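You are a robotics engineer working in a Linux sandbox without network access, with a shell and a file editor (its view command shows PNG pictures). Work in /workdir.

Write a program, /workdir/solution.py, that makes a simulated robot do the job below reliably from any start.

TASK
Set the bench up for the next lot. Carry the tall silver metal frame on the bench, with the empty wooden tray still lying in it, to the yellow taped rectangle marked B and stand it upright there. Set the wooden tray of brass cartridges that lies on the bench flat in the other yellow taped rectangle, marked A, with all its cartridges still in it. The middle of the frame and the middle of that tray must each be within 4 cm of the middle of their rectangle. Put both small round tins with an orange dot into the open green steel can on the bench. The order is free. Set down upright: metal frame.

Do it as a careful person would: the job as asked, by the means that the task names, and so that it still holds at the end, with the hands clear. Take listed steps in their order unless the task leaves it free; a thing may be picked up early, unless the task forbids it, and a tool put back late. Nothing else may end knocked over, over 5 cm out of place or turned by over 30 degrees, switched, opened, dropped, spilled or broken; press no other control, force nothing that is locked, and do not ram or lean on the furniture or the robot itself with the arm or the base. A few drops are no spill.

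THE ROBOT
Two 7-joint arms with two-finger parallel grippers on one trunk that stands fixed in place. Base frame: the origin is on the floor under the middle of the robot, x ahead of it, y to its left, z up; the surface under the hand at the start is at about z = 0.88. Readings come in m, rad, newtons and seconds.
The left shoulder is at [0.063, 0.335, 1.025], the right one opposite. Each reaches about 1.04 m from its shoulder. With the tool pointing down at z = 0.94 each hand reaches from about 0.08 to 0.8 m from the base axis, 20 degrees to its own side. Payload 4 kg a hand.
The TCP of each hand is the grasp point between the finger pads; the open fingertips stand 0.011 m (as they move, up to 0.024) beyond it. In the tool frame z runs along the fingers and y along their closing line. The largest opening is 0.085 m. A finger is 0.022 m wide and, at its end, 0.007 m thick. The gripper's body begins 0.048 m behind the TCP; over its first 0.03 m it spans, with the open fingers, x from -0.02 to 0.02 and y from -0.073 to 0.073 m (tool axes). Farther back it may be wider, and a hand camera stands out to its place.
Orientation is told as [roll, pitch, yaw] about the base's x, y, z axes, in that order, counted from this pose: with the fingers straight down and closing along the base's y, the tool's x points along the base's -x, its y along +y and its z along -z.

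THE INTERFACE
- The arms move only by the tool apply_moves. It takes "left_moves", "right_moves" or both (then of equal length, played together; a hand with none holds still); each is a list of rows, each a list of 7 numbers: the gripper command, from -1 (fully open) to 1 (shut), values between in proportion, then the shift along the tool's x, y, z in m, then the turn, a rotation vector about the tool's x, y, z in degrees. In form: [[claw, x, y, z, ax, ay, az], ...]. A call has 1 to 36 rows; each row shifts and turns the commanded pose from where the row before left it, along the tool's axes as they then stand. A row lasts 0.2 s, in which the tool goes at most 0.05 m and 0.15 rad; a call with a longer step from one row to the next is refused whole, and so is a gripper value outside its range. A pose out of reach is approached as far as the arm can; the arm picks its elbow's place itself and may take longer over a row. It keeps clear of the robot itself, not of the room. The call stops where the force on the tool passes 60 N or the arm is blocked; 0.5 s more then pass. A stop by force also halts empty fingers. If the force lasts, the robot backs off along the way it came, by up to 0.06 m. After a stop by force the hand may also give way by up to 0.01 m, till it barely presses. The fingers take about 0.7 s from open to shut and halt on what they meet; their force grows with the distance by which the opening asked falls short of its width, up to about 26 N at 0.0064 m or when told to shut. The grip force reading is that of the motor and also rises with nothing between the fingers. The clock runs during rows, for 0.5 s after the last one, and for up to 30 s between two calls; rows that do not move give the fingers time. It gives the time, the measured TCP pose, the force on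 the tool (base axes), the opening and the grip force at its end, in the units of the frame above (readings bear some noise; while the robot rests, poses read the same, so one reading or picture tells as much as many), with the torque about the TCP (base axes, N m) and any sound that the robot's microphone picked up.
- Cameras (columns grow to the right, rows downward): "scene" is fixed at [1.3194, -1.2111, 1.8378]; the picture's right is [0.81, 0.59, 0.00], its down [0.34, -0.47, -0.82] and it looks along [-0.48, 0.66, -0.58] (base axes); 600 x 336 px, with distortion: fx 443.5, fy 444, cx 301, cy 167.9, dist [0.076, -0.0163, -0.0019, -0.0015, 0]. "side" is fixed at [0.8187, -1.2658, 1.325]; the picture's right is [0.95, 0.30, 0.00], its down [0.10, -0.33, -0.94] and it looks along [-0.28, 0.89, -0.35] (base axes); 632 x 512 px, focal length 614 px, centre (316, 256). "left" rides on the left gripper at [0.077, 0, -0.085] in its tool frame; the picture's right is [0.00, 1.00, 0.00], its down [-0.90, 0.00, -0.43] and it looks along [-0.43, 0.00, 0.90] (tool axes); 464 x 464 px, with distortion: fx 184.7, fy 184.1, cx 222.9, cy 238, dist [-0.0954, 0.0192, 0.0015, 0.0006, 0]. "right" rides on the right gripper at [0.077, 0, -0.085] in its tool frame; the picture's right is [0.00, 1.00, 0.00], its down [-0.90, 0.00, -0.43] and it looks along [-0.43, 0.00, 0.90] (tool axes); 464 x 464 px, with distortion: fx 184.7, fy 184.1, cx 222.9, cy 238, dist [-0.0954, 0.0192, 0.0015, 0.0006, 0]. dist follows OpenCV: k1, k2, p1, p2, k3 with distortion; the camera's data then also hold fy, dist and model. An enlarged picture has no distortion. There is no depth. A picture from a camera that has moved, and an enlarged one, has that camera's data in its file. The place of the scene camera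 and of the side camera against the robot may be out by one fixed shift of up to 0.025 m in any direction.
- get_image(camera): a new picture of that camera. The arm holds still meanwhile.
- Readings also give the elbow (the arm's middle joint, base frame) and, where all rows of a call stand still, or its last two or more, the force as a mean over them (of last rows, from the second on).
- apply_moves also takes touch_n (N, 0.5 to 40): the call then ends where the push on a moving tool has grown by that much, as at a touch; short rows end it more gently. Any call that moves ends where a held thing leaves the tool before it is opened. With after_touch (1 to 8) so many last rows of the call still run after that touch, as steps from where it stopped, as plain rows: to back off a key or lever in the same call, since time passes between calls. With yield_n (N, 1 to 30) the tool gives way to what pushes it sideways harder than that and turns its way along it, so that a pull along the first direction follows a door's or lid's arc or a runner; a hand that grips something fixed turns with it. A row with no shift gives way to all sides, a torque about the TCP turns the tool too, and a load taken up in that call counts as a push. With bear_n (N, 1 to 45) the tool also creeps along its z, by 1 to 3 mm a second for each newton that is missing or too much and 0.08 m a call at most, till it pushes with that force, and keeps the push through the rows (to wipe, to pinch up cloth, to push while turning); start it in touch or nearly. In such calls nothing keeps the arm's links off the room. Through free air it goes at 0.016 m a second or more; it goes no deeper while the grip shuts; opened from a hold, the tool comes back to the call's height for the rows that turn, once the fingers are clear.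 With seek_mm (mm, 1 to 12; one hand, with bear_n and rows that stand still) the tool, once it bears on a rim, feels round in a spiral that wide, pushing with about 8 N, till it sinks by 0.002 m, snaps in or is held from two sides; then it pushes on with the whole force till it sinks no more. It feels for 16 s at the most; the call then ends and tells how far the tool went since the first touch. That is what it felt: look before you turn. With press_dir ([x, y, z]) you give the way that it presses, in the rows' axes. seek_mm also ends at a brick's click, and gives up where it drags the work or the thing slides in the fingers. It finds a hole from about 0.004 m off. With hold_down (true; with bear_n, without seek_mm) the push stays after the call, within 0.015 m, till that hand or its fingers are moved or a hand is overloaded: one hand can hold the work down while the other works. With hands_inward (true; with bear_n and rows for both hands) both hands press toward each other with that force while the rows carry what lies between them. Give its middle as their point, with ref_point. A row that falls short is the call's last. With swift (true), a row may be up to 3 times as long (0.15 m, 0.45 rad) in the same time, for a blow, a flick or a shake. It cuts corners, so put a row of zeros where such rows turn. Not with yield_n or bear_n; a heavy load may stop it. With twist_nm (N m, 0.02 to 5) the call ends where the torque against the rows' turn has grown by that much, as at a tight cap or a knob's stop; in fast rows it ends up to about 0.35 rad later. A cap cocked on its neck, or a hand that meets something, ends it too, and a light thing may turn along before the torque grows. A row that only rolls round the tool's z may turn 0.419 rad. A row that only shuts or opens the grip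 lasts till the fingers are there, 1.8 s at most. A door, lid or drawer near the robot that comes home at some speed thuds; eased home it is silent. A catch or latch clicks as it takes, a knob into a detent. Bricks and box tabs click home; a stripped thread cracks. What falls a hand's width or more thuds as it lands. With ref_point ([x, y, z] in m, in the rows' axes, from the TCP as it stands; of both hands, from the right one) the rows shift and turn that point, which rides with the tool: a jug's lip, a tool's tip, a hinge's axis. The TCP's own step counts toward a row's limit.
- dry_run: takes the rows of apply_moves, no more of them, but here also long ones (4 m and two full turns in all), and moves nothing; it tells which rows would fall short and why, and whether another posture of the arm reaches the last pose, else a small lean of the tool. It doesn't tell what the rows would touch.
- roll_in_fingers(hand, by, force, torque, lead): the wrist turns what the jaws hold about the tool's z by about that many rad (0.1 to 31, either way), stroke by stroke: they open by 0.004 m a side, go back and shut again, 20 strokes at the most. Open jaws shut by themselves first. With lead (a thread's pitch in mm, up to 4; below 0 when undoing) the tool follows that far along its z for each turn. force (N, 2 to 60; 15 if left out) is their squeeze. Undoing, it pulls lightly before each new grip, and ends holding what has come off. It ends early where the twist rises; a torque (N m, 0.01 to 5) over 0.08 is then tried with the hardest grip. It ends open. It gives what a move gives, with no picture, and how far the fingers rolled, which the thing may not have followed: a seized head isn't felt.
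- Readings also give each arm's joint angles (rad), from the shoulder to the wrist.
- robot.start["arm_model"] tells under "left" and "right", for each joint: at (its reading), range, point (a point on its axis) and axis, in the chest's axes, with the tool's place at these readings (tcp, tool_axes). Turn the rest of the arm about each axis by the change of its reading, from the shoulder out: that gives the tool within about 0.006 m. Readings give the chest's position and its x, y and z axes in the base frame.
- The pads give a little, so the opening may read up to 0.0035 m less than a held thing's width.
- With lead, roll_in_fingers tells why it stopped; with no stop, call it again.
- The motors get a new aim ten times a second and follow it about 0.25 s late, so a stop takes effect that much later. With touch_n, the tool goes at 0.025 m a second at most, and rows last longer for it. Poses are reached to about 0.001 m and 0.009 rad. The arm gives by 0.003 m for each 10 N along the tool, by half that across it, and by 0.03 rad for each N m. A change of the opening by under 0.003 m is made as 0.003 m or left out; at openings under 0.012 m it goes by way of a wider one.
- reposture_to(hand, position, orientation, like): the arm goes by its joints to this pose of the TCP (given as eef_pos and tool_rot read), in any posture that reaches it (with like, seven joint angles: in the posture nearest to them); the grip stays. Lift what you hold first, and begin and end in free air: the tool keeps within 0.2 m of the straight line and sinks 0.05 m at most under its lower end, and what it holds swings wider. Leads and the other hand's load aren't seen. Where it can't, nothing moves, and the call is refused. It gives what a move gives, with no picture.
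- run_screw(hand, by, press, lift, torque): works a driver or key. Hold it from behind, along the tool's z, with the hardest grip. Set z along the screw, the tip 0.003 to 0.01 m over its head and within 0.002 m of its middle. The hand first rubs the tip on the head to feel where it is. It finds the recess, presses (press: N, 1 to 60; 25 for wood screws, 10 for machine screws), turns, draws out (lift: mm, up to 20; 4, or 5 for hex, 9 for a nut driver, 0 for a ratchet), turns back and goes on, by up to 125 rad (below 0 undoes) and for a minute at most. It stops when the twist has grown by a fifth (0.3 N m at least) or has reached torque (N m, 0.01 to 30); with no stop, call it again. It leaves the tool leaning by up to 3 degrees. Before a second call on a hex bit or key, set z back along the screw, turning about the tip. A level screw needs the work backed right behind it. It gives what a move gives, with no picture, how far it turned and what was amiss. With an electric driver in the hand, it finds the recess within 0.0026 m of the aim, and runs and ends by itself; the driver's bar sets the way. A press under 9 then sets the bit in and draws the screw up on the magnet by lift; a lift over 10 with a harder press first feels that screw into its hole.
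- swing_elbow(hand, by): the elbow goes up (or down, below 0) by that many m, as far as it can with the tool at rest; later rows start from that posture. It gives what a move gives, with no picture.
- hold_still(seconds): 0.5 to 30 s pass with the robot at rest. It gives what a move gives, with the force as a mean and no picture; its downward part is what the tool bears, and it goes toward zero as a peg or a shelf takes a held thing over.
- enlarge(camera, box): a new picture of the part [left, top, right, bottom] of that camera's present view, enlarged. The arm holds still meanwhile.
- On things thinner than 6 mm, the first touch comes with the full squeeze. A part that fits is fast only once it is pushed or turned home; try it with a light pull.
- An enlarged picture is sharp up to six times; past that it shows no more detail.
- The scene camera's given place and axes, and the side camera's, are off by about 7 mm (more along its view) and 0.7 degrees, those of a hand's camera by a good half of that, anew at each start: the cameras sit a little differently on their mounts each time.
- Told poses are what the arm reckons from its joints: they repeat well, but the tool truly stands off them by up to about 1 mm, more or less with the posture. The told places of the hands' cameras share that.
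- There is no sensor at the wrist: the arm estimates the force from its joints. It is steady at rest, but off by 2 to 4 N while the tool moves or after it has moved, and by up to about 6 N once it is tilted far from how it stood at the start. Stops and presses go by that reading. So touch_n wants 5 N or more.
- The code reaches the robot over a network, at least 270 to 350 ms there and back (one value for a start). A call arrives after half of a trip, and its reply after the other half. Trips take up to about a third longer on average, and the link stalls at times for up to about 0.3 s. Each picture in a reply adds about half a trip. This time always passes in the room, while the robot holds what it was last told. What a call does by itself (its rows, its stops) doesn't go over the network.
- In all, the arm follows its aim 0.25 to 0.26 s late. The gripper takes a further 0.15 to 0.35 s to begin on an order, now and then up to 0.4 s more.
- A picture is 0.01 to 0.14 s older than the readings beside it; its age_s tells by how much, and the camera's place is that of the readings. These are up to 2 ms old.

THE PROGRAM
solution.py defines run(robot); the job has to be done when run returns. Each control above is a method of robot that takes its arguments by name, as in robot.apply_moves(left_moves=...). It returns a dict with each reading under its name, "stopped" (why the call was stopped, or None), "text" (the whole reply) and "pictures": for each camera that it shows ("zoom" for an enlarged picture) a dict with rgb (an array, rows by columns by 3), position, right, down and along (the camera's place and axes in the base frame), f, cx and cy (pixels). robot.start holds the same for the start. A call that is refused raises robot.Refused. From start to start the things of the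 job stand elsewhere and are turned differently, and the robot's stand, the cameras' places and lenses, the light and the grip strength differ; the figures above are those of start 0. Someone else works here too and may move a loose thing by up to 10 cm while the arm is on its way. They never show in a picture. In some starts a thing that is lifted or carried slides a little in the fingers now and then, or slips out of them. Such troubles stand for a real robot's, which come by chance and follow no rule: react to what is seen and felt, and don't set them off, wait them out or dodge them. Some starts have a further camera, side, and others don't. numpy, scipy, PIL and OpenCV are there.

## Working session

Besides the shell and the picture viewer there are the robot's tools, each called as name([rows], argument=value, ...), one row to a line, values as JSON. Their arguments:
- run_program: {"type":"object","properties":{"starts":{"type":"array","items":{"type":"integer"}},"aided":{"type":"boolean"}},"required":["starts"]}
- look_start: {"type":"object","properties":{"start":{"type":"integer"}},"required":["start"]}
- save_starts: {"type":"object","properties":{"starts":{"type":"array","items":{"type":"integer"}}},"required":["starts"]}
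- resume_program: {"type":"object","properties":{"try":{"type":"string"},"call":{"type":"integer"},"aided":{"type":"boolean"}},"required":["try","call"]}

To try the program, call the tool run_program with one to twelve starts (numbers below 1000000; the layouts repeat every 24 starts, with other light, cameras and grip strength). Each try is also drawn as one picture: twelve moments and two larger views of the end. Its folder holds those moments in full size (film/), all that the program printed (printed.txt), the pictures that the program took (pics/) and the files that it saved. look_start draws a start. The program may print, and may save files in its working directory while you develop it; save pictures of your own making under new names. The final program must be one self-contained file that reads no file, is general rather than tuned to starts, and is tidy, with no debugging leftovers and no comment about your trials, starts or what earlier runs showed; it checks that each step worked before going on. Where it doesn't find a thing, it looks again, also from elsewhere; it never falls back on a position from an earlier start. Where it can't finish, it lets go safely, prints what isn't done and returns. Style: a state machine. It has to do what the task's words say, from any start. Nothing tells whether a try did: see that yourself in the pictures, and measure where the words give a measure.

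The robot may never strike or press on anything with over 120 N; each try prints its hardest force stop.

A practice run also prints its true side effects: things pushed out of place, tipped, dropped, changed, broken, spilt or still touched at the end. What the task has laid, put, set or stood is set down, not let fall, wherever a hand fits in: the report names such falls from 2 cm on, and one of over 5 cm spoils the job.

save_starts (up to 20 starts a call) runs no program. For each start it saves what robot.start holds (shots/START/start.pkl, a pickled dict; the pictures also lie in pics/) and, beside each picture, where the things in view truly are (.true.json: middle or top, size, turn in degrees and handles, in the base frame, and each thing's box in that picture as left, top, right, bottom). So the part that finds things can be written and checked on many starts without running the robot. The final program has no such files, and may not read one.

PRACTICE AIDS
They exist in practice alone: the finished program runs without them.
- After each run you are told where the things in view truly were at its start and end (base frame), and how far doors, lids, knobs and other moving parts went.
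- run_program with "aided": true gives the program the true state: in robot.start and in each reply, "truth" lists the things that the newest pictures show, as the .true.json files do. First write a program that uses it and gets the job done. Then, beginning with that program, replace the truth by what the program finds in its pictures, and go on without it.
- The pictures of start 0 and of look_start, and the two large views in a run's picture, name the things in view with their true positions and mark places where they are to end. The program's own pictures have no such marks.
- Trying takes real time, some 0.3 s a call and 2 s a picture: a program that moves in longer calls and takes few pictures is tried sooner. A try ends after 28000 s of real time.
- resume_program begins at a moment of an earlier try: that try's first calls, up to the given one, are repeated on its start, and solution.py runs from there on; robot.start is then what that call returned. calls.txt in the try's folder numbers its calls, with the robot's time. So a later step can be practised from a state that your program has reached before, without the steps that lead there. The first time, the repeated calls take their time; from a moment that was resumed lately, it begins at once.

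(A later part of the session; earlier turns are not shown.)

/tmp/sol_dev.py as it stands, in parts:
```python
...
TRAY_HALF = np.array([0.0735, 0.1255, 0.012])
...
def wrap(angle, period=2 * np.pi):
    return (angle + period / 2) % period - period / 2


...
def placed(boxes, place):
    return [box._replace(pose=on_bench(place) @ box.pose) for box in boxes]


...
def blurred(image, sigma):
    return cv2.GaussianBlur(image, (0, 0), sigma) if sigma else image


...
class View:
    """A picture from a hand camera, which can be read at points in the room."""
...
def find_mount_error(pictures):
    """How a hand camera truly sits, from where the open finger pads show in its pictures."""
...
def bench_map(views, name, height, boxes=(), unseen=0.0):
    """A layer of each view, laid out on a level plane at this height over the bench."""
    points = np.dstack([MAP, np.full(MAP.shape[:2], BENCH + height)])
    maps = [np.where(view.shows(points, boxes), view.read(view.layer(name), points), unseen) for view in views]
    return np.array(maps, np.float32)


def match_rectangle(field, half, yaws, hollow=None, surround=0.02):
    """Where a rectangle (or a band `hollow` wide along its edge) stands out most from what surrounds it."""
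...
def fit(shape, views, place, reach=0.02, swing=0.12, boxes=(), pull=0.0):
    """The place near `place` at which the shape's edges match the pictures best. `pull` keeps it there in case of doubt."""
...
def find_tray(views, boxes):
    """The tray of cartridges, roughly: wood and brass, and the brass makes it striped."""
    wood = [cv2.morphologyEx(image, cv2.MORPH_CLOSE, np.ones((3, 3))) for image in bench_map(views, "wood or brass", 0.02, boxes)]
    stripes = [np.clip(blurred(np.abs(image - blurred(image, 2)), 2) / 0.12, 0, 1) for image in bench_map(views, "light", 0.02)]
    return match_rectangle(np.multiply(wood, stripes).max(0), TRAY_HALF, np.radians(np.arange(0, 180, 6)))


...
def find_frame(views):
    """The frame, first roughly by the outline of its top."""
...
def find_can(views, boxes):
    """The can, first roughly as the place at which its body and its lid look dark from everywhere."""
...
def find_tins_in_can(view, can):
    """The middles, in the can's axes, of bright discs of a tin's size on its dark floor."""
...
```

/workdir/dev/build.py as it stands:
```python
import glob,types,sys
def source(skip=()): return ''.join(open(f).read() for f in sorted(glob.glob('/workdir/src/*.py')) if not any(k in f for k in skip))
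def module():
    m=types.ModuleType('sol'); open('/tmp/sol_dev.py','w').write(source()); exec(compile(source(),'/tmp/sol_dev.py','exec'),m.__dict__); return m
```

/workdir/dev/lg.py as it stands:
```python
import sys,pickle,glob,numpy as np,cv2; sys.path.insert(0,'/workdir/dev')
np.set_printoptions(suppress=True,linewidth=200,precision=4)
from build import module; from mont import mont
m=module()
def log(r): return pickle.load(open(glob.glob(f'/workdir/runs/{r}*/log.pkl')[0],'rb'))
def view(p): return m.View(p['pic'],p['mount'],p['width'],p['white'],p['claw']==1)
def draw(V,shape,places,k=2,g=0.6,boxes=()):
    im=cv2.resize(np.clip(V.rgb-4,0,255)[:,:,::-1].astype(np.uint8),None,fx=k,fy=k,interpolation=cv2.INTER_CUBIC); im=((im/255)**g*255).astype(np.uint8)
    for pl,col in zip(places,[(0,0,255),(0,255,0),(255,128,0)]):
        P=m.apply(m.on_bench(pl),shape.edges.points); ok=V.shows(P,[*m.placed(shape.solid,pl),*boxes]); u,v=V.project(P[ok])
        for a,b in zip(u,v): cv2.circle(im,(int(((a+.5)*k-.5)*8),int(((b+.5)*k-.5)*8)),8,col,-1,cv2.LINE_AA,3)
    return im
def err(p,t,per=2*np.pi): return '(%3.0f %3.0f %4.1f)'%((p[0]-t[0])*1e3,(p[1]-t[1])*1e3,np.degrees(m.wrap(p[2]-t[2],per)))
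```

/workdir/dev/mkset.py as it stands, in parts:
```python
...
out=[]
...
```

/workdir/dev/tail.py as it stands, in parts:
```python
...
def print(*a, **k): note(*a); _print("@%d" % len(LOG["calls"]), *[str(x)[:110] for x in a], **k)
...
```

```bash
cd /workdir && cat src/60_hand.py; cat runs/036_start149/pics/250_left.json; ls dev
```

```text
# ----------------------------------------------------------------------------------------- the robot

class Hand:
    """One arm with its gripper and its camera. A move that is stopped or refused raises a Setback."""

    FINGERS_DOWN = np.diag([-1.0, 1.0, -1.0])

    def __init__(self, robot, readings, name):
        self.robot, self.readings, self.name = robot, readings, name
        self.side = 1 if name == "left" else -1
        self.arm = Arm(robot.start, name)
        self.aim, self.claw = self.tool, -1.0               # what the robot was last told
        self.mount_error, self.white = np.eye(4), None
        self.view = None                                    # the last picture from the present pose

    def reading(self, name):
        return np.array(self.readings[self.name + "_" + name])

    @property
    def tool(self):
        return pose(self.reading("eef_pos"), Rotation.from_euler("xyz", self.reading("tool_rot")).as_matrix() @ self.FINGERS_DOWN)

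    @property
    def posture(self):
        return self.reading("joint angles")

    @property
    def width(self):
        return float(self.reading("gripper_width"))

    @property
    def upward_force(self):
        return float(self.reading("contact_force")[2])

    def holds(self, style):
        return self.claw == 1 and abs(self.width - style.width) < (0.004 if style is TRAY_SLIDE else 0.006)

    def command(self, control, **arguments):
        self.view = None
        try:
            reply = control(**arguments)
        except self.robot.Refused as refusal:
            raise Refusal(f"the robot refused a move ({refusal})") from None
        self.readings.update(reply)
        trouble = reply["stopped"] or next((key for key in reply if "out of reach" in key), None)
        if trouble:
            self.aim = self.tool
            raise (Touch if "as much as was asked" in trouble else Setback)(trouble)

    def follow(self, targets, step=0.025, **guard):
        """Lead the tool through poses, by at most `step` in each row."""
        rows = []
        for target in np.reshape(targets, (-1, 4, 4)):
            axes = self.aim[:3, :3]
            shift, swing = target[:3, 3] - self.aim[:3, 3], vector_of(axes.T @ target[:3, :3])
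            count = int(max(np.linalg.norm(shift), np.linalg.norm(swing) / 4) / step) + 1
            rows += [[self.claw, *(shift @ axes @ rotation_of(swing * k / count) / count), *np.degrees(swing / count)]
                     for k in range(count)]
            self.aim = target
        for first in range(0, len(rows), 36):
            self.command(self.robot.apply_moves, **{self.name + "_moves": np.array(rows[first:first + 36]).tolist()}, **guard)

    def open_to(self, width):
        claw = float(np.clip(1 - 2 * width / OPEN, -1, 1))
        if claw != self.claw:
            self.claw = claw
            self.command(self.robot.apply_moves, **{self.name + "_moves": [[claw, 0, 0, 0, 0, 0, 0]]})

    def shut(self):
        self.open_to(0)

    def travel(self, posture, obstacles, load=np.empty((0, 4)), allowed=None):
        """Go to a posture by a free way."""
        spheres = np.vstack([hand_spheres(self.width), load])
        way = self.arm.route(self.posture, posture, spheres, [*obstacles, BENCH_SLAB], allowed)
        if way is None:
            raise Setback("there is no free way for the arm")
        for start, end in zip(way[:-1], way[1:]):
            for stop in np.linspace(start, end, 1 + int(np.ceil((np.abs(end - start).max() - 0.01) / 0.8)))[1:]:
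                self.reposture(stop)

    def reposture(self, posture):
        """The robot refuses some long moves by the joints that it makes in shorter parts."""
        tool = self.arm.tool(posture)
        angles = Rotation.from_matrix(tool[:3, :3] @ self.FINGERS_DOWN).as_euler("xyz")
        try:
            self.command(self.robot.reposture_to, hand=self.name, position=tool[:3, 3].tolist(),
                         orientation=angles.tolist(), like=posture.tolist())
        except Refusal:
            if np.abs(posture - self.posture).max() < 0.08:
                raise
            for stop in np.linspace(self.posture, posture, 4)[1:]:
                self.reposture(stop)
        self.aim = tool
        if np.abs(self.posture - posture).max() > 0.5:
            raise Setback("the arm has taken another posture than the one planned")

    def set_elbow(self, posture):
        """Swing the elbow to the height that it has in this posture, where it stands out to the side."""
        rise = self.arm.chain(posture)[0][0, 3, 2] - self.arm.chain(self.posture)[0][0, 3, 2]
        if abs(rise) > 0.004:
            self.command(self.robot.swing_elbow, hand=self.name, by=float(rise))

    def picture(self):
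        return self.robot.get_image(camera=self.name)["pictures"][self.name]

    def look(self):
        if self.view is None:
            self.view = View(self.picture(), self.mount_error, self.width, self.white, self.claw == 1)
            self.white = self.view.white
        return self.view

    def enlarge(self, point, radius):
        """An enlarged view of what lies within `radius` of a point."""
        view = self.look()
        size = np.array(view.rgb.shape[1::-1])
        half = np.clip(1.15 * radius * view.pixels_per_metre(point), size.min() / 14, size.min() / 2)
        middle = np.clip(view.project(np.asarray(point)), half, size - half)
        box = np.round([*(middle - half), *(middle + half)]).astype(int).tolist()
        picture = self.robot.enlarge(camera=self.name, box=box)["pictures"]["zoom"]
        return View(picture, self.mount_error, self.width, self.white, self.claw == 1)

    def viewpoint(self, target, sights, obstacles):
        """The handiest posture that shows the target along one of the sights (azimuth, elevation, distance)."""
        tools = [tool_pose(target - distance * heading(*angles), heading(*angles), heading(angles[0], angles[1] + 1))
                 @ pose(-CAMERA_MOUNT[:3, 3]) for *angles, distance in sights]
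        postures, reached = self.arm.solve(np.array(tools), 10, self.posture)
        room = self.arm.clearance(postures, hand_spheres(OPEN), [*obstacles, BENCH_SLAB])
        costs = np.abs(postures - self.posture).sum(1) + 0.5 * (np.arange(len(postures)) // 10)
        usable = reached & (room > 0.04)
        return postures[usable][np.argmin(costs[usable])] if usable.any() else None
{"position": [0.3329, 0.2683, 1.5466], "right": [0.0004, -1.0, -0.001], "down": [-0.9789, -0.0001, -0.2047], "along": [0.2047, 0.0011, -0.9789], "f": 184.7, "cx": 222.9, "cy": 238.0, "fy": 184.1, "dist": [-0.0954, 0.0192, 0.0015, 0.0006, 0], "model": "radial", "age_s": 0.039}build.py
calls.py
col.py
drop.py
e1.py
e2.py
e3.py
e4.py
e5.py
e6.py
ed.py
ev.py
feas.py
kin.py
lg.py
lint.py
mk.py
mkset.py
mont.py
mounts.pkl
ov.py
par.sh
replay.py
slips.py
surv.py
t_a.py
t_can.py
t_cancheck.py
t_cc2.py
t_col2.py
t_d2.py
t_d3.py
t_d4.py
t_d5.py
t_d6.py
t_dims.py
t_disc.py
t_f124.py
t_fd.py
t_ff.py
t_find.py
t_fr2.py
t_fs.py
t_mount.py
t_p0.py
t_p1.py
t_p2.py
t_p3.py
t_p4.py
t_plan.py
t_r2.py
t_rand.py
t_route.py
t_side.py
t_t33.py
t_tau.py
t_td.py
t_tin.py
t_top.py
t_tray.py
t_tray2.py
t_tray3.py
t_tv.py
t_tv2.py
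t_w.py
tail.py
traypics.pkl
truth.py
v1.py
v2.py
v3.py
v4.py
v5.py
v6.py
vis.py
x1.py
x_tail.py
xlib.py
```

```bash
cd /workdir && cat dev/mkset.py; cat > dev/pics.py <<'E'
from lg import *
import json,os
def load(run,name):
    d=json.load(open(f'/workdir/runs/{run}/pics/{name}.json'))
    d['rgb']=cv2.imread(f'/workdir/runs/{run}/pics/{name}.png')[:,:,::-1].copy()
    return d
def names(run): return sorted(os.path.basename(f)[:-4] for f in glob.glob(f'/workdir/runs/{run}/pics/*.png'))
def cams(run):
    N=names(run); out={}
    for h in ('left','right'):
        P=[load(run,n) for n in N if n.endswith(h)][:3]
        mount=m.find_mount_error(P[:2])
        out[h]=(mount,m.View(P[2],mount,m.OPEN).white)
    return out
def V(run,name,C,h=None):
    h=h or name.split('_')[1]
    return m.View(load(run,name),C[h][0],m.OPEN,C[h][1])
E
cat > dev/t_149.py <<'E'
from pics import *
run='036_start149'; print(names(run)[:12]); C=cams(run); print(C)
views=[V(run,'250_left',C),V(run,'251_right',C)]
fr=m.find_frame(views); print(fr)
boxes=m.placed(m.FRAME_HULL,fr.place)
print(m.find_tray(views,boxes))
wood = [cv2.morphologyEx(image, cv2.MORPH_CLOSE, np.ones((3, 3))) for image in m.bench_map(views, "wood or brass", 0.02, boxes)]
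stripes = [np.clip(m.blurred(np.abs(image - m.blurred(image, 2)), 2) / 0.12, 0, 1) for image in m.bench_map(views, "light", 0.02)]
w2=m.bench_map(views,'wood',0.02,boxes)
rows=[np.hstack([np.flip(a) for a in r]) for r in (wood,stripes,[np.multiply(wood,stripes).max(0),w2.max(0)])]
cv2.imwrite('/workdir/v/b149.png',cv2.resize((np.vstack(rows)*255).astype(np.uint8),None,fx=2,fy=2,interpolation=cv2.INTER_NEAREST))
E
cd dev && python3 t_149.py
```

```text
"""Survey picture sets with the truth of frame and tray, from all dev logs."""
from lg import *; from truth import truth; import re
pl=lambda p:np.array([p[0],p[1],np.radians(p[2])])
out=[]
for f in sorted(glob.glob('/workdir/runs/*/log.pkl')):
    run=f.split('/')[3]
    try: L=pickle.load(open(f,'rb'))
    except Exception as e: print(run,e); continue
    s=int(run.split('start')[1].split('_')[0]); t=truth(s); P=L['pics']
    if not P or 'scene' not in P[0]: continue
    frame,tray=pl(t['frame']),pl(t['tray']); fm=tm=False; last=None; i=0; cur=None
    while i<len(P):
        p=P[i]
        if p['state']=='grasp' and p['style']:
            fm|=p['style'][0]=='frame'; tm|=p['style'][0]=='tray'
        if p['state']=='survey' and not p['zoom'] and p['hand']=='left' and p['scene']['frame'] is None and p['scene']['can'] is None and p['scene']['tray'] is None:
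            j=i
            while j<len(P) and P[j]['state']=='survey' and (j<i+2 or P[j]['zoom']): j+=1
            grp=P[i:j]; i=j
            if len(grp)<2 or grp[1]['hand']!='right': continue
            T=grp[1]['truth']; later=grp[-1]['scene']
            fr=T['frame'][0] if T['frame'] else (frame if not fm else later['frame']); tr=T['tray'][0] if T['tray'] else (tray if not tm else later['tray'])
            key=None if fr is None else (tuple(np.round(fr/[.02,.02,.1])),tm)
            if fr is None or key==last: continue
            last=key; out.append(dict(run=run,n=p['n'],pics=grp[:2],frame=fr,tray=tr,moved=(fm,tm))); continue
        i+=1
print(len(out),sum(not o['moved'][0] for o in out)); pickle.dump(out,open('/workdir/v/survey_set.pkl','wb'))
['000_left', '000_right', '000_scene', '000_side', '007_left', '014_right', '017_left', '018_right', '019_zoom', '020_zoom', '022_zoom', '023_zoom']
{'left': (array([[ 1.    , -0.007 ,  0.    , -0.0003],
       [ 0.007 ,  1.    ,  0.    ,  0.0025],
       [ 0.    ,  0.    ,  1.    ,  0.0037],
       [ 0.    ,  0.    ,  0.    ,  1.    ]]), array([166.1729, 171.3252, 159.624 ], dtype=float32)), 'right': (array([[ 0.9999, -0.013 ,  0.    , -0.0024],
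       [ 0.013 ,  0.9999,  0.    ,  0.0039],
       [ 0.    ,  0.    ,  1.    , -0.0033],
       [ 0.    ,  0.    ,  0.    ,  1.    ]]), array([148.1445, 150.125 , 136.7168], dtype=float32))}
Sighting(place=array([0.7522, 0.0694, 2.125 ]), quality=0.49201246584699454)
Sighting(place=array([ 0.825, -0.2  ,  0.   ]), quality=0.4537692964076996)
```

View /workdir/v/b149.png

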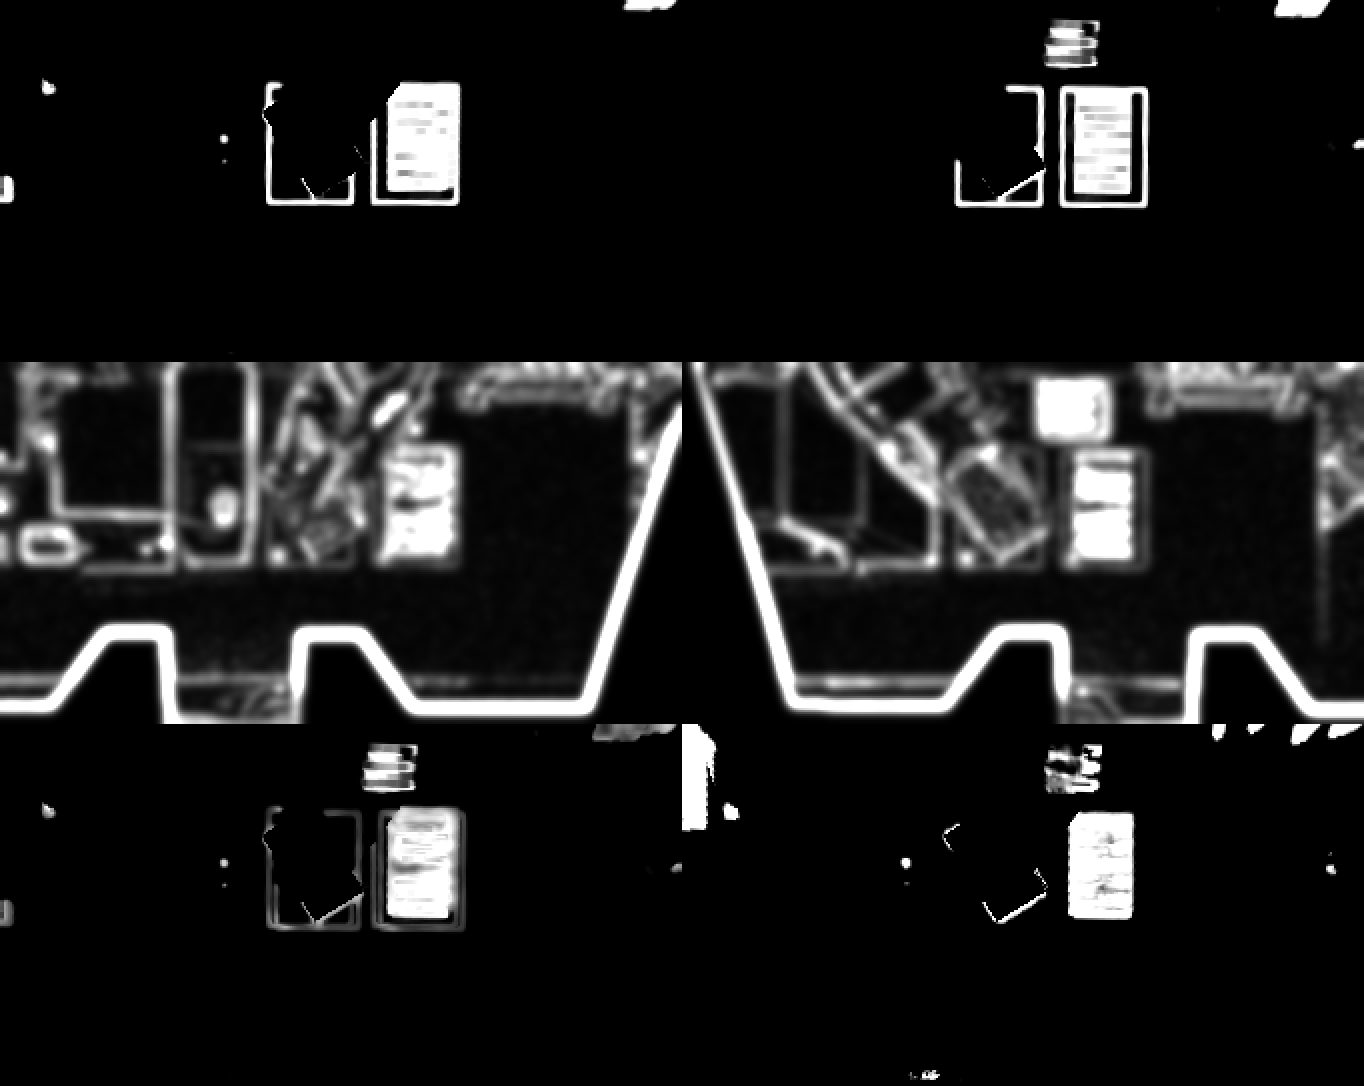

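```bash
cd /workdir/dev && cat >> t_149.py <<'E'
F=np.multiply(wood,stripes).max(0); print(F.dtype,F.shape)
for y in range(0,180,6): print(y,m.match_rectangle(F,m.TRAY_HALF,np.radians([y])))
E
python3 t_149.py | tail -32
```

```text
Sighting(place=array([ 0.825, -0.2  ,  0.   ]), quality=0.4537692964076996)
float32 (181, 341)
0 Sighting(place=array([ 0.825, -0.2  ,  0.   ]), quality=0.4537692964076996)
6 Sighting(place=array([ 0.825 , -0.195 ,  0.1047]), quality=0.43988388776779175)
12 Sighting(place=array([ 0.825 , -0.195 ,  0.2094]), quality=0.40927278995513916)
18 Sighting(place=array([ 0.675 , -0.2   ,  0.3142]), quality=0.39342984557151794)
24 Sighting(place=array([ 0.68  , -0.205 ,  0.4189]), quality=0.3828352391719818)
30 Sighting(place=array([ 0.69  , -0.22  ,  0.5236]), quality=0.3771081566810608)
36 Sighting(place=array([ 0.695 , -0.225 ,  0.6283]), quality=0.3753742575645447)
42 Sighting(place=array([ 0.7  , -0.225,  0.733]), quality=0.3732154369354248)
48 Sighting(place=array([ 0.705 , -0.22  ,  0.8378]), quality=0.37716442346572876)
54 Sighting(place=array([ 0.71  , -0.225 ,  0.9425]), quality=0.38797247409820557)
60 Sighting(place=array([ 0.715 , -0.22  ,  1.0472]), quality=0.399972528219223)
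66 Sighting(place=array([ 0.72  , -0.22  ,  1.1519]), quality=0.4113924503326416)
72 Sighting(place=array([ 0.725 , -0.22  ,  1.2566]), quality=0.41294065117836)
78 Sighting(place=array([ 0.745 , -0.21  ,  1.3614]), quality=0.4104207754135132)
84 Sighting(place=array([ 0.745 , -0.2   ,  1.4661]), quality=0.4389329254627228)
90 Sighting(place=array([ 0.75  , -0.19  ,  1.5708]), quality=0.44710686802864075)
96 Sighting(place=array([ 0.745 , -0.195 ,  1.6755]), quality=0.4095149040222168)
102 Sighting(place=array([ 0.75  , -0.21  ,  1.7802]), quality=0.39550474286079407)
108 Sighting(place=array([ 0.75 , -0.21 ,  1.885]), quality=0.3899730443954468)
114 Sighting(place=array([ 0.755 , -0.21  ,  1.9897]), quality=0.38741084933280945)
120 Sighting(place=array([ 0.755 , -0.215 ,  2.0944]), quality=0.3744954466819763)
126 Sighting(place=array([ 0.76  , -0.21  ,  2.1991]), quality=0.3611256778240204)
132 Sighting(place=array([ 0.78  , -0.22  ,  2.3038]), quality=0.35434797406196594)
138 Sighting(place=array([ 0.775 , -0.215 ,  2.4086]), quality=0.3505197763442993)
144 Sighting(place=array([ 0.78  , -0.22  ,  2.5133]), quality=0.34925389289855957)
150 Sighting(place=array([ 0.685, -0.195,  2.618]), quality=0.3521978259086609)
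156 Sighting(place=array([ 0.675 , -0.21  ,  2.7227]), quality=0.3537801504135132)
162 Sighting(place=array([ 0.815 , -0.215 ,  2.8274]), quality=0.37550318241119385)
168 Sighting(place=array([ 0.82  , -0.21  ,  2.9322]), quality=0.4194975793361664)
174 Sighting(place=array([ 0.825 , -0.2   ,  3.0369]), quality=0.451593816280365)
```

```bash
cd /workdir && ls runs/036_start155/pics/*.png | xargs -n1 basename | tr '\n' ' '; echo; awk '{printf "%s:%s:%s ", $1,$2,$4}' runs/036_start155/calls.txt | sed 's/reposture_to/R/g; s/apply_moves/M/g; s/get_image/I/g; s/enlarge/Z/g'; cat src/55_entry.py
```

```text
000_left.png 000_right.png 000_scene.png 000_side.png 007_left.png 014_right.png 015_left.png 016_right.png 017_zoom.png 018_zoom.png 020_zoom.png 021_zoom.png 028_left.png 032_left.png 039_left.png 041_left.png 049_left.png 054_left.png 057_left.png 065_left.png 066_right.png 067_zoom.png 068_zoom.png 081_left.png 083_left.png 096_left.png 101_left.png 103_left.png 110_left.png 111_right.png 112_zoom.png 114_zoom.png 121_right.png 123_right.png 126_right.png 162_left.png 163_right.png 164_zoom.png 165_zoom.png 166_zoom.png 173_right.png 175_right.png 177_right.png 190_left.png 191_right.png 192_zoom.png 193_zoom.png 198_left.png 199_right.png 200_zoom.png 208_left.png 209_right.png 210_zoom.png 
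1:3.0:R 2:6.0:R 3:9.0:R 4:12.1:R 5:12.4:I 6:15.7:R 7:18.6:R 8:21.4:R 9:24.4:R 10:24.7:I 11:25.4:I 12:25.8:I 13:27.4:Z 14:31.1:Z 15:32.8:Z 16:33.3:Z 17:35.8:R 18:38.1:R 19:41.0:R 20:44.1:R 21:44.4:I 22:47.4:R 23:50.4:R 24:50.7:I 25:57.8:R 26:59.2:M 27:62.0:R 28:64.8:R 29:65.1:I 30:68.3:M 31:68.6:I 32:72.2:M 33:74.1:M 34:76.5:M 35:78.5:R 36:81.0:R 37:81.2:I 38:91.5:M 39:92.8:M 40:96.1:M 41:96.4:I 42:99.7:M 43:100.0:I 44:102.9:R 45:105.6:R 46:107.0:M 47:109.3:R 48:111.6:R 49:111.9:I 50:112.3:I 51:113.7:Z 52:117.8:Z 53:124.7:R 54:127.0:R 55:128.4:M 56:131.9:R 57:134.8:R 58:137.7:R 59:139.8:R 60:141.8:R 61:142.1:I 62:145.4:M 63:145.7:I 64:149.3:M 65:151.4:M 66:153.8:M 67:157.7:R 68:160.9:R 69:164.2:R 70:167.4:R 71:170.2:R 72:172.8:R 73:173.1:I 74:184.1:M 75:185.5:M 76:188.7:M 77:189.0:I 78:192.3:M 79:192.6:I 80:195.3:R 81:197.7:R 82:199.3:M 83:201.6:R 84:203.9:R 85:204.2:I 86:204.6:I 87:206.1:Z 88:210.6:Z 89:214.1:R 90:216.4:R 91:219.7:R 92:222.6:R 93:224.5:R 94:224.8:I 95:228.5:M 96:228.8:I 97:232.7:M 98:233.0:I 99:236.2:M 100:239.0:M 101:240.3:M 102:241.6:M 103:242.9:M 104:244.2:M 105:245.4:M 106:247.6:M 107:248.9:M 108:250.2:M 109:251.4:M 110:253.5:M 111:255.1:M 112:257.2:M 113:258.7:M 114:260.3:M 115:261.9:M 116:263.3:M 117:264.8:M 118:266.2:M 119:267.7:M 120:269.1:M 121:271.3:M 122:274.2:M 123:276.6:M 124:278.9:R 125:281.1:R 126:283.9:R 127:286.6:R 128:289.4:R 129:292.1:R 130:292.4:I 131:292.8:I 132:294.1:Z 133:298.6:Z 134:299.0:Z 135:302.4:R 136:304.7:R 137:306.5:M 138:309.4:R 139:311.4:R 140:311.7:I 141:314.8:M 142:315.1:I 143:318.5:M 144:318.9:I 145:320.5:M 146:330.9:M 147:333.1:M 148:334.6:M 149:337.0:M 150:339.3:R 151:341.6:R 152:344.8:R 153:347.3:R 154:349.1:M 155:349.4:I 156:349.8:I 157:351.2:Z 158:355.9:Z 159:358.5:R 160:360.9:R 161:363.2:R 162:365.6:R 163:365.9:I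 164:366.3:I 165:370.8:Z 166:373.6:R 167:376.3:R 168:378.8:R 169:381.5:R 170:384.1:R 171:386.7:R 172:387.0:I 173:387.4:I 174:392.9:Z 

class CanEntry:
    """The way of a hand down into the can, with the most room to the walls and the lid."""

    HEIGHTS = BENCH + np.array([0.235, 0.155, 0.085])       # of the tin at the corners of the way
    RELEASE_WIDTH = 0.061

    def __init__(self, arm, can, grip, obstacles, tins_inside):
        self.arm, self.can, self.tin_in_tool = arm, can, np.linalg.inv(grip) @ pose([0, 0, TIN_HEIGHT / 2])
        self.hand = np.vstack([hand_spheres(self.RELEASE_WIDTH), tin_spheres(grip)])
        self.walls = placed(CAN_WALLS, can)
        self.around = placed([CAN_LID, *CAN_LID_FITTINGS], can) + obstacles
        self.floor = placed([span((-0.3, 0.3), (-0.3, 0.3), (-0.2, CAN_FLOOR))], can)
        self.floor += placed([Box(pose([*tin[:2], 0]), np.array([0.012, 0.012, 0]), 0.018) for tin in tins_inside], can)

    def tin_at(self, postures):
        return (self.arm.tool(postures) @ self.tin_in_tool)[..., :3, 3]

    def gaps(self, postures):
        """The distances of every sphere from the walls, from what stands around and from the floor."""
        middles, radii = self.arm.spheres(postures, self.hand)
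        return [(distances(middles, boxes).min(2) - radii).reshape(postures.shape[:-1] + (-1,))
                for boxes in (self.walls, self.around, self.floor)]

    def strain(self, postures):
        """Residuals that grow as anything comes close or a joint nears its limit."""
        walls, around, floor = self.gaps(postures)
        nearness = -np.concatenate([walls / 0.005, around / 0.008, (floor - 0.001) / 0.0015], -1)
        beyond = np.maximum(self.arm.low - postures, postures - self.arm.high) + 0.1
        terms = [np.exp(np.minimum(nearness, 0)) + np.maximum(nearness, 0), 10 * np.maximum(beyond, 0)]
        return np.concatenate(terms, -1).reshape(len(postures), -1)

    def drop(self, postures):
        """How far the tin's middle sinks when it is let go."""
        return self.tin_at(postures)[..., 2] - (BENCH + CAN_FLOOR + TIN_HEIGHT / 2)

    def end_residuals(self, postures):
        inside = apply(np.linalg.inv(on_bench(self.can)), self.tin_at(postures))
        drop = self.drop(postures)
        return np.column_stack([self.strain(postures), 20 * drop, 80 * np.maximum(drop - 0.014, 0),
                                500 * np.maximum(drop - 0.034, 0),
                                200 * np.maximum(np.abs(inside[:, :2]) - [0.12, 0.05], 0)])

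    def way_residuals(self, ways):
        corners = ways.reshape(len(ways), 4, 7)
        legs = np.diff(corners, axis=1)
        between = corners[:, :-1, None] + np.array([0, 1 / 3, 2 / 3])[:, None] * legs[:, :, None]
        idle = np.linalg.svd(self.arm.jacobian(corners[:, :-1] + legs / 2)[0])[2][:, 6].reshape(legs.shape)
        swivel = idle * (idle * legs).sum(2, keepdims=True)         # rows of tool moves cannot swing the elbow
        return np.column_stack([self.end_residuals(corners[:, -1]), 0.6 * self.strain(between),
                                100 * (self.tin_at(corners[:, :-1])[..., 2] - self.HEIGHTS),
                                0.8 * legs.reshape(len(ways), -1), 30 * swivel.reshape(len(ways), -1)])

    def search(self, near):
        """The four corner postures of the best way, from above the rim to the floor."""
        end = on_bench(self.can)[:3, 3] + [-0.03, 0, 0.04]
        targets = [tool_pose(end, [0.4, lean, -1], heading(spin))
                   for lean in (-0.3, 0.3) for spin in np.radians([-135, -45, 45, 135])]
        guesses, _ = self.arm.solve(np.array(targets), 5, near)
        guesses[:, :3] = [(-0.4 * side, 1.2, -1.5 * side) for side in np.resize((1, 1, 0, -1, -1), len(guesses))]
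        for _ in range(15):
            guesses = self.arm.step(guesses, np.repeat(targets, 5, 0), 1e-3)[0]
        guesses[:, ::2] = wrap(guesses[:, ::2])
        ends, costs = minimise(self.end_residuals, guesses, 50)
        ends = ends[np.argsort(costs + 0.02 * np.abs(ends - near).sum(1))[:6]]
        corners = [ends]
        for height in self.HEIGHTS[::-1]:
            tools = self.arm.tool(corners[0])
            rise = (height - self.tin_at(corners[0])[:, 2]) / np.maximum(-tools[:, 2, 2], 0.5)
            targets, postures = drawn_back(tools, rise), corners[0]
            for _ in range(5):
                postures = self.arm.step(postures, targets, 1e-3)[0]
            corners.insert(0, postures)
        return self.refine(np.stack(corners, 1))

    def refine(self, ways):
        return minimise(self.way_residuals, np.reshape(ways, (-1, 28)), 45)[0][0].reshape(4, 7)
```

```bash
cd /workdir/dev && python3 - <<'E'
from pics import *
run='036_start155'
fs=['054_left','057_left','101_left','103_left','110_left','190_left','198_left','208_left']
ims=[cv2.imread(f'/workdir/runs/{run}/pics/{f}.png') for f in fs]
cv2.imwrite('/workdir/v/a155.png',np.vstack([np.hstack(ims[:4]),np.hstack(ims[4:])]))
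C=cams(run)
views=[V(run,'028_left',C),V(run,'032_left',C)]
can=m.fit(m.CAN_SHAPE,views,np.array([0.837,0.328,np.radians(-4)]),0.02,0.09); print(can)
for f in fs:
    v=m.View(load(run,f+''),C['left'][0],0.061 if f in fs[:4] else m.OPEN,C['left'][1])
    print(f,m.find_tins_in_can(v,can.place))
E
```

```text
Sighting(place=array([ 0.8372,  0.3312, -0.0931]), quality=0.6528406387720352)
054_left [array([-0.045, -0.014,  0.017])]
057_left []
101_left [array([-0.057, -0.02 ,  0.017]), array([0.006, 0.016, 0.017])]
103_left [array([-0.054, -0.02 ,  0.017]), array([0.003, 0.016, 0.017])]
110_left [array([-0.003,  0.016,  0.017])]
190_left [array([-0.003,  0.016,  0.017])]
198_left []
208_left [array([-0.006,  0.013,  0.017])]
```

View /workdir/v/a155.png

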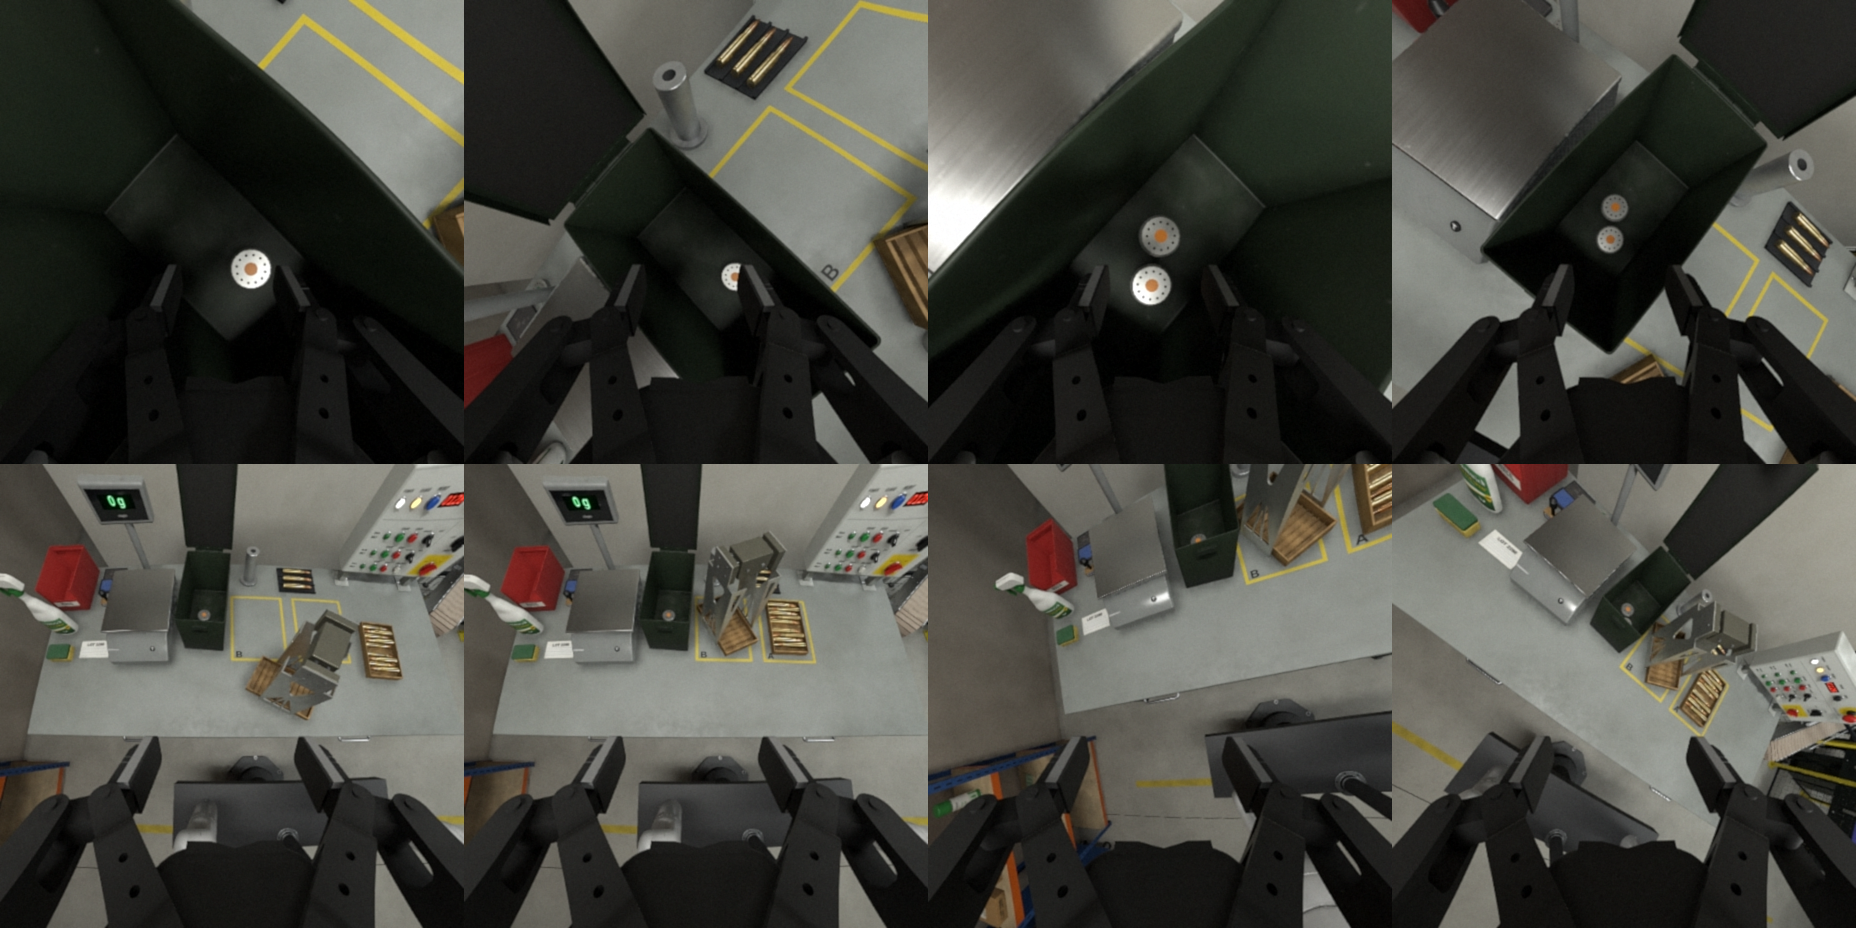

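```bash
cd /workdir/dev && python3 - <<'E'
from pics import *
run='036_start155'
fs=['191_right','192_zoom','193_zoom','199_right','200_zoom','209_right','210_zoom','166_zoom']
ims=[cv2.imread(f'/workdir/runs/{run}/pics/{f}.png') for f in fs]
cv2.imwrite('/workdir/v/b155.png',cv2.resize(np.vstack([np.hstack(ims[:4]),np.hstack(ims[4:])]),None,fx=.8,fy=.8,interpolation=cv2.INTER_AREA))
C=cams(run)
views=[]
for a,b in (('190_left','191_right'),('198_left','199_right'),('208_left','209_right')):
    views+=[V(run,a,C),V(run,b,C)]
    fr=m.find_frame(views); bx=m.placed(m.FRAME_HULL,fr.place); print(fr,m.find_tray(views,bx),m.find_can(views,bx))
for f in ['192_zoom','193_zoom','200_zoom','210_zoom','166_zoom']: print(f,{k:v for k,v in load(run,f).items() if k in('position','f')})
E
```

```text
Sighting(place=array([0.8082, 0.1106, 2.0291]), quality=0.35778364519582534) Sighting(place=array([ 0.81  , -0.135 ,  1.5708]), quality=0.5568705201148987) Sighting(place=array([0.96  , 0.3326, 3.146 ]), quality=0.21976666917987897)
Sighting(place=array([0.8078, 0.1104, 2.035 ]), quality=0.3479686719641838) Sighting(place=array([ 0.815 , -0.13  ,  1.4661]), quality=0.4910144805908203) Sighting(place=array([0.9614, 0.342 , 3.197 ]), quality=0.18743712037474244)
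Sighting(place=array([0.8074, 0.11  , 2.0496]), quality=0.3212160178972243) Sighting(place=array([ 0.82  , -0.13  ,  1.4661]), quality=0.4687751829624176) Sighting(place=array([ 0.8376,  0.3302, -0.096 ]), quality=0.5885316062002754)
192_zoom {'position': [0.3324, -0.268, 1.5476], 'f': 916.3}
193_zoom {'position': [0.3324, 0.2684, 1.5468], 'f': 1186.7}
200_zoom {'position': [0.3067, -0.3866, 1.5035], 'f': 1034.7}
210_zoom {'position': [0.3825, 0.338, 1.5266], 'f': 1038.3}
166_zoom {'position': [0.332, -0.2683, 1.5472], 'f': 1103.5}
```

View /workdir/v/b155.png

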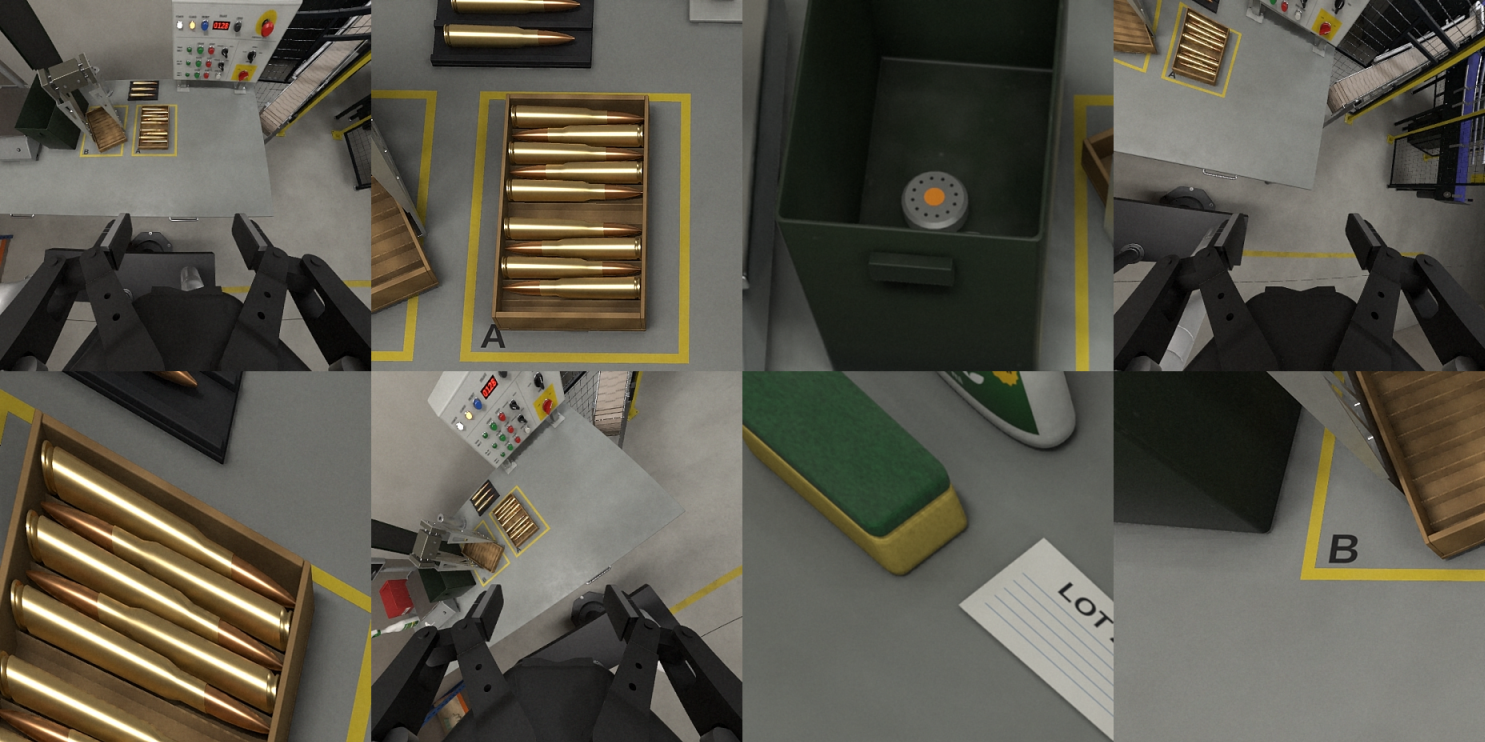

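```bash
cd /workdir/dev && python3 mkset.py && cat > t_tr4.py <<'E'
from pics import *
cv2.setNumThreads(1)
D=pickle.load(open('/workdir/v/survey_set.pkl','rb'))
sets=[(d['run'],d['moved'],[view(p) for p in d['pics']],d['frame'],d['tray']) for d in D if d['tray'] is not None] if 0 else None
def cases():
    run='036_start149'; C=cams(run); yield run,(1,1),[V(run,'250_left',C),V(run,'251_right',C)],np.array([.751,.07,2.125]),np.array([.751,-.199,np.pi/2])
    for d in D:
        if d['tray'] is not None: yield d['run'],d['moved'],[view(p) for p in d['pics']],d['frame'],d['tray']
yaws=np.radians(np.arange(0,180,6)); x,y=np.meshgrid(*[np.arange(-42,43)*m.MAP_STEP]*2,indexing='ij')
K=[]
for yaw in yaws:
    al,ac=x*np.cos(yaw)+y*np.sin(yaw),y*np.cos(yaw)-x*np.sin(yaw); o=np.maximum(abs(al)-m.TRAY_HALF[0],abs(ac)-m.TRAY_HALF[1]); on=o<=0; off=(o<.02)&~on
    K.append((on/on.sum()-off/off.sum()).astype(np.float32))
def margin(F,t):
    R=np.array([cv2.filter2D(F,-1,k,borderType=cv2.BORDER_CONSTANT) for k in K])
    d=np.linalg.norm(m.MAP-t[:2],axis=-1); a=abs(m.wrap(yaws-t[2],np.pi))
    good=(d[None]<.025)&(a[:,None,None]<.13); bad=(d[None]>.05)|(a[:,None,None]>.5)
    c=np.unravel_index(R.argmax(),R.shape)
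    return R[good].max()-R[bad].max(), d[c[1:]], a[c[0]]
out=[]
for run,mv,views,fr,tr in cases():
    bx=m.placed(m.FRAME_HULL,fr)
    W=m.bench_map(views,'wood or brass',0.02,bx); L=m.bench_map(views,'light',0.02)
    st=[np.clip(m.blurred(np.abs(i-m.blurred(i,2)),2)/0.12,0,1) for i in L]
    cl=[cv2.morphologyEx(i,cv2.MORPH_CLOSE,np.ones((3,3))) for i in W]
    F0=np.multiply(cl,st).max(0)
    op=lambda i,n: cv2.morphologyEx(i,cv2.MORPH_OPEN,np.ones((n,n)))
    F1=np.multiply([op(i,7) for i in cl],st).max(0)
    F2=op(F0,7)
    W2=m.bench_map(views,'wood',0.02,bx); cl2=[cv2.morphologyEx(i,cv2.MORPH_CLOSE,np.ones((5,5))) for i in W2]
    F3=np.multiply(cl2,st).max(0)
    F4=np.multiply(np.multiply(cl,cl2),st).max(0)
    out.append((mv[1],*[v for F in (F0,F1,F2,F3,F4) for v in margin(F,tr)]))
    if len(out)==1: print(np.round(out[0],3))
out=np.array(out); np.save('/workdir/v/tr4.npy',out)
for k in (0,1):
    o=out[out[:,0]==k][:,1:]; print('tray moved',k,len(o)); print(np.round(np.percentile(o,[0,2,10,50,98,100],axis=0),3))
E
time python3 t_tr4.py
```

```text
324 110
[ 1.    -0.006  0.074  1.571  0.057  0.011  0.     0.056  0.011  0.     0.191  0.006  0.     0.196  0.006  0.   ]
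tray moved 0 241
[[-0.004  0.001  0.    -0.014  0.001  0.    -0.013  0.001  0.    -0.017  0.001  0.    -0.004  0.001  0.   ]
 [ 0.091  0.001  0.     0.069  0.001  0.     0.06   0.001  0.     0.056  0.001  0.     0.089  0.001  0.   ]
 [ 0.129  0.002  0.017  0.115  0.002  0.017  0.103  0.002  0.017  0.118  0.002  0.017  0.13   0.002  0.017]
 [ 0.199  0.005  0.035  0.189  0.005  0.035  0.176  0.006  0.035  0.172  0.006  0.035  0.194  0.005  0.035]
 [ 0.293  0.019  0.087  0.286  0.018  0.136  0.277  0.02   0.122  0.281  0.023  0.087  0.298  0.018  0.087]
 [ 0.32   0.063  0.122  0.3    0.077  1.449  0.289  0.077  1.449  0.317  0.081  1.553  0.322  0.063  0.122]]
tray moved 1 84
[[-0.006  0.001  0.     0.018  0.001  0.     0.014  0.002  0.     0.118  0.     0.     0.139  0.001  0.   ]
 [ 0.028  0.002  0.     0.033  0.002  0.     0.025  0.003  0.     0.134  0.001  0.     0.152  0.001  0.   ]
 [ 0.05   0.003  0.     0.063  0.004  0.     0.047  0.006  0.     0.163  0.002  0.     0.172  0.002  0.   ]
 [ 0.09   0.008  0.005  0.102  0.011  0.004  0.096  0.012  0.004  0.213  0.007  0.003  0.217  0.006  0.003]
 [ 0.209  0.026  0.105  0.208  0.027  0.105  0.197  0.028  0.064  0.265  0.016  0.051  0.268  0.015  0.052]
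 [ 0.268  0.074  1.571  0.254  0.028  0.111  0.243  0.041  0.106  0.277  0.018  0.052  0.308  0.018  0.055]]
real	3m26.151s
user	3m22.616s
sys	0m3.517s
```

```bash
cd /workdir/dev && python3 - <<'E'
from pics import *
D=[d for d in pickle.load(open('/workdir/v/survey_set.pkl','rb')) if d['tray'] is not None]
o=np.load('/workdir/v/tr4.npy')[1:]
ims=[]
for i in np.argsort(o[:,13])[:6]:
    d=D[i]; print(d['run'],d['n'],d['moved'],np.round(o[i,[1,2,13,14,15]],3),d['tray'],d['frame'])
    if len(ims)<3: ims.append(draw(view(d['pics'][1]),m.TRAY_SHAPE,[d['tray']])[100:500,200:800])
cv2.imwrite('/workdir/v/c.png',np.hstack(ims))
E
```

```text
027_start33 13 (False, False) [-0.004  0.063 -0.004  0.063  0.017] [ 0.416  -0.465   2.3213] [ 0.403  -0.196   0.6283]
028_start33 13 (False, False) [-0.004  0.063 -0.003  0.063  0.017] [ 0.416  -0.465   2.3213] [ 0.403  -0.196   0.6283]
021_start33 12 (False, False) [-0.003  0.063 -0.003  0.056  0.017] [ 0.416  -0.465   2.3213] [ 0.403  -0.196   0.6283]
029_start105 12 (False, False) [-0.     0.038 -0.     0.038  0.087] [ 0.416  -0.465   2.3213] [ 0.403  -0.196   0.6283]
029_start97 11 (False, False) [0.097 0.005 0.084 0.005 0.052] [ 0.643  -0.529  -2.5656] [0.515  0.041  0.5236]
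035_start135 13 (False, False) [0.09  0.004 0.091 0.004 0.087] [ 0.465  -0.504  -2.1118] [ 0.402  -0.192  -0.6458]
```

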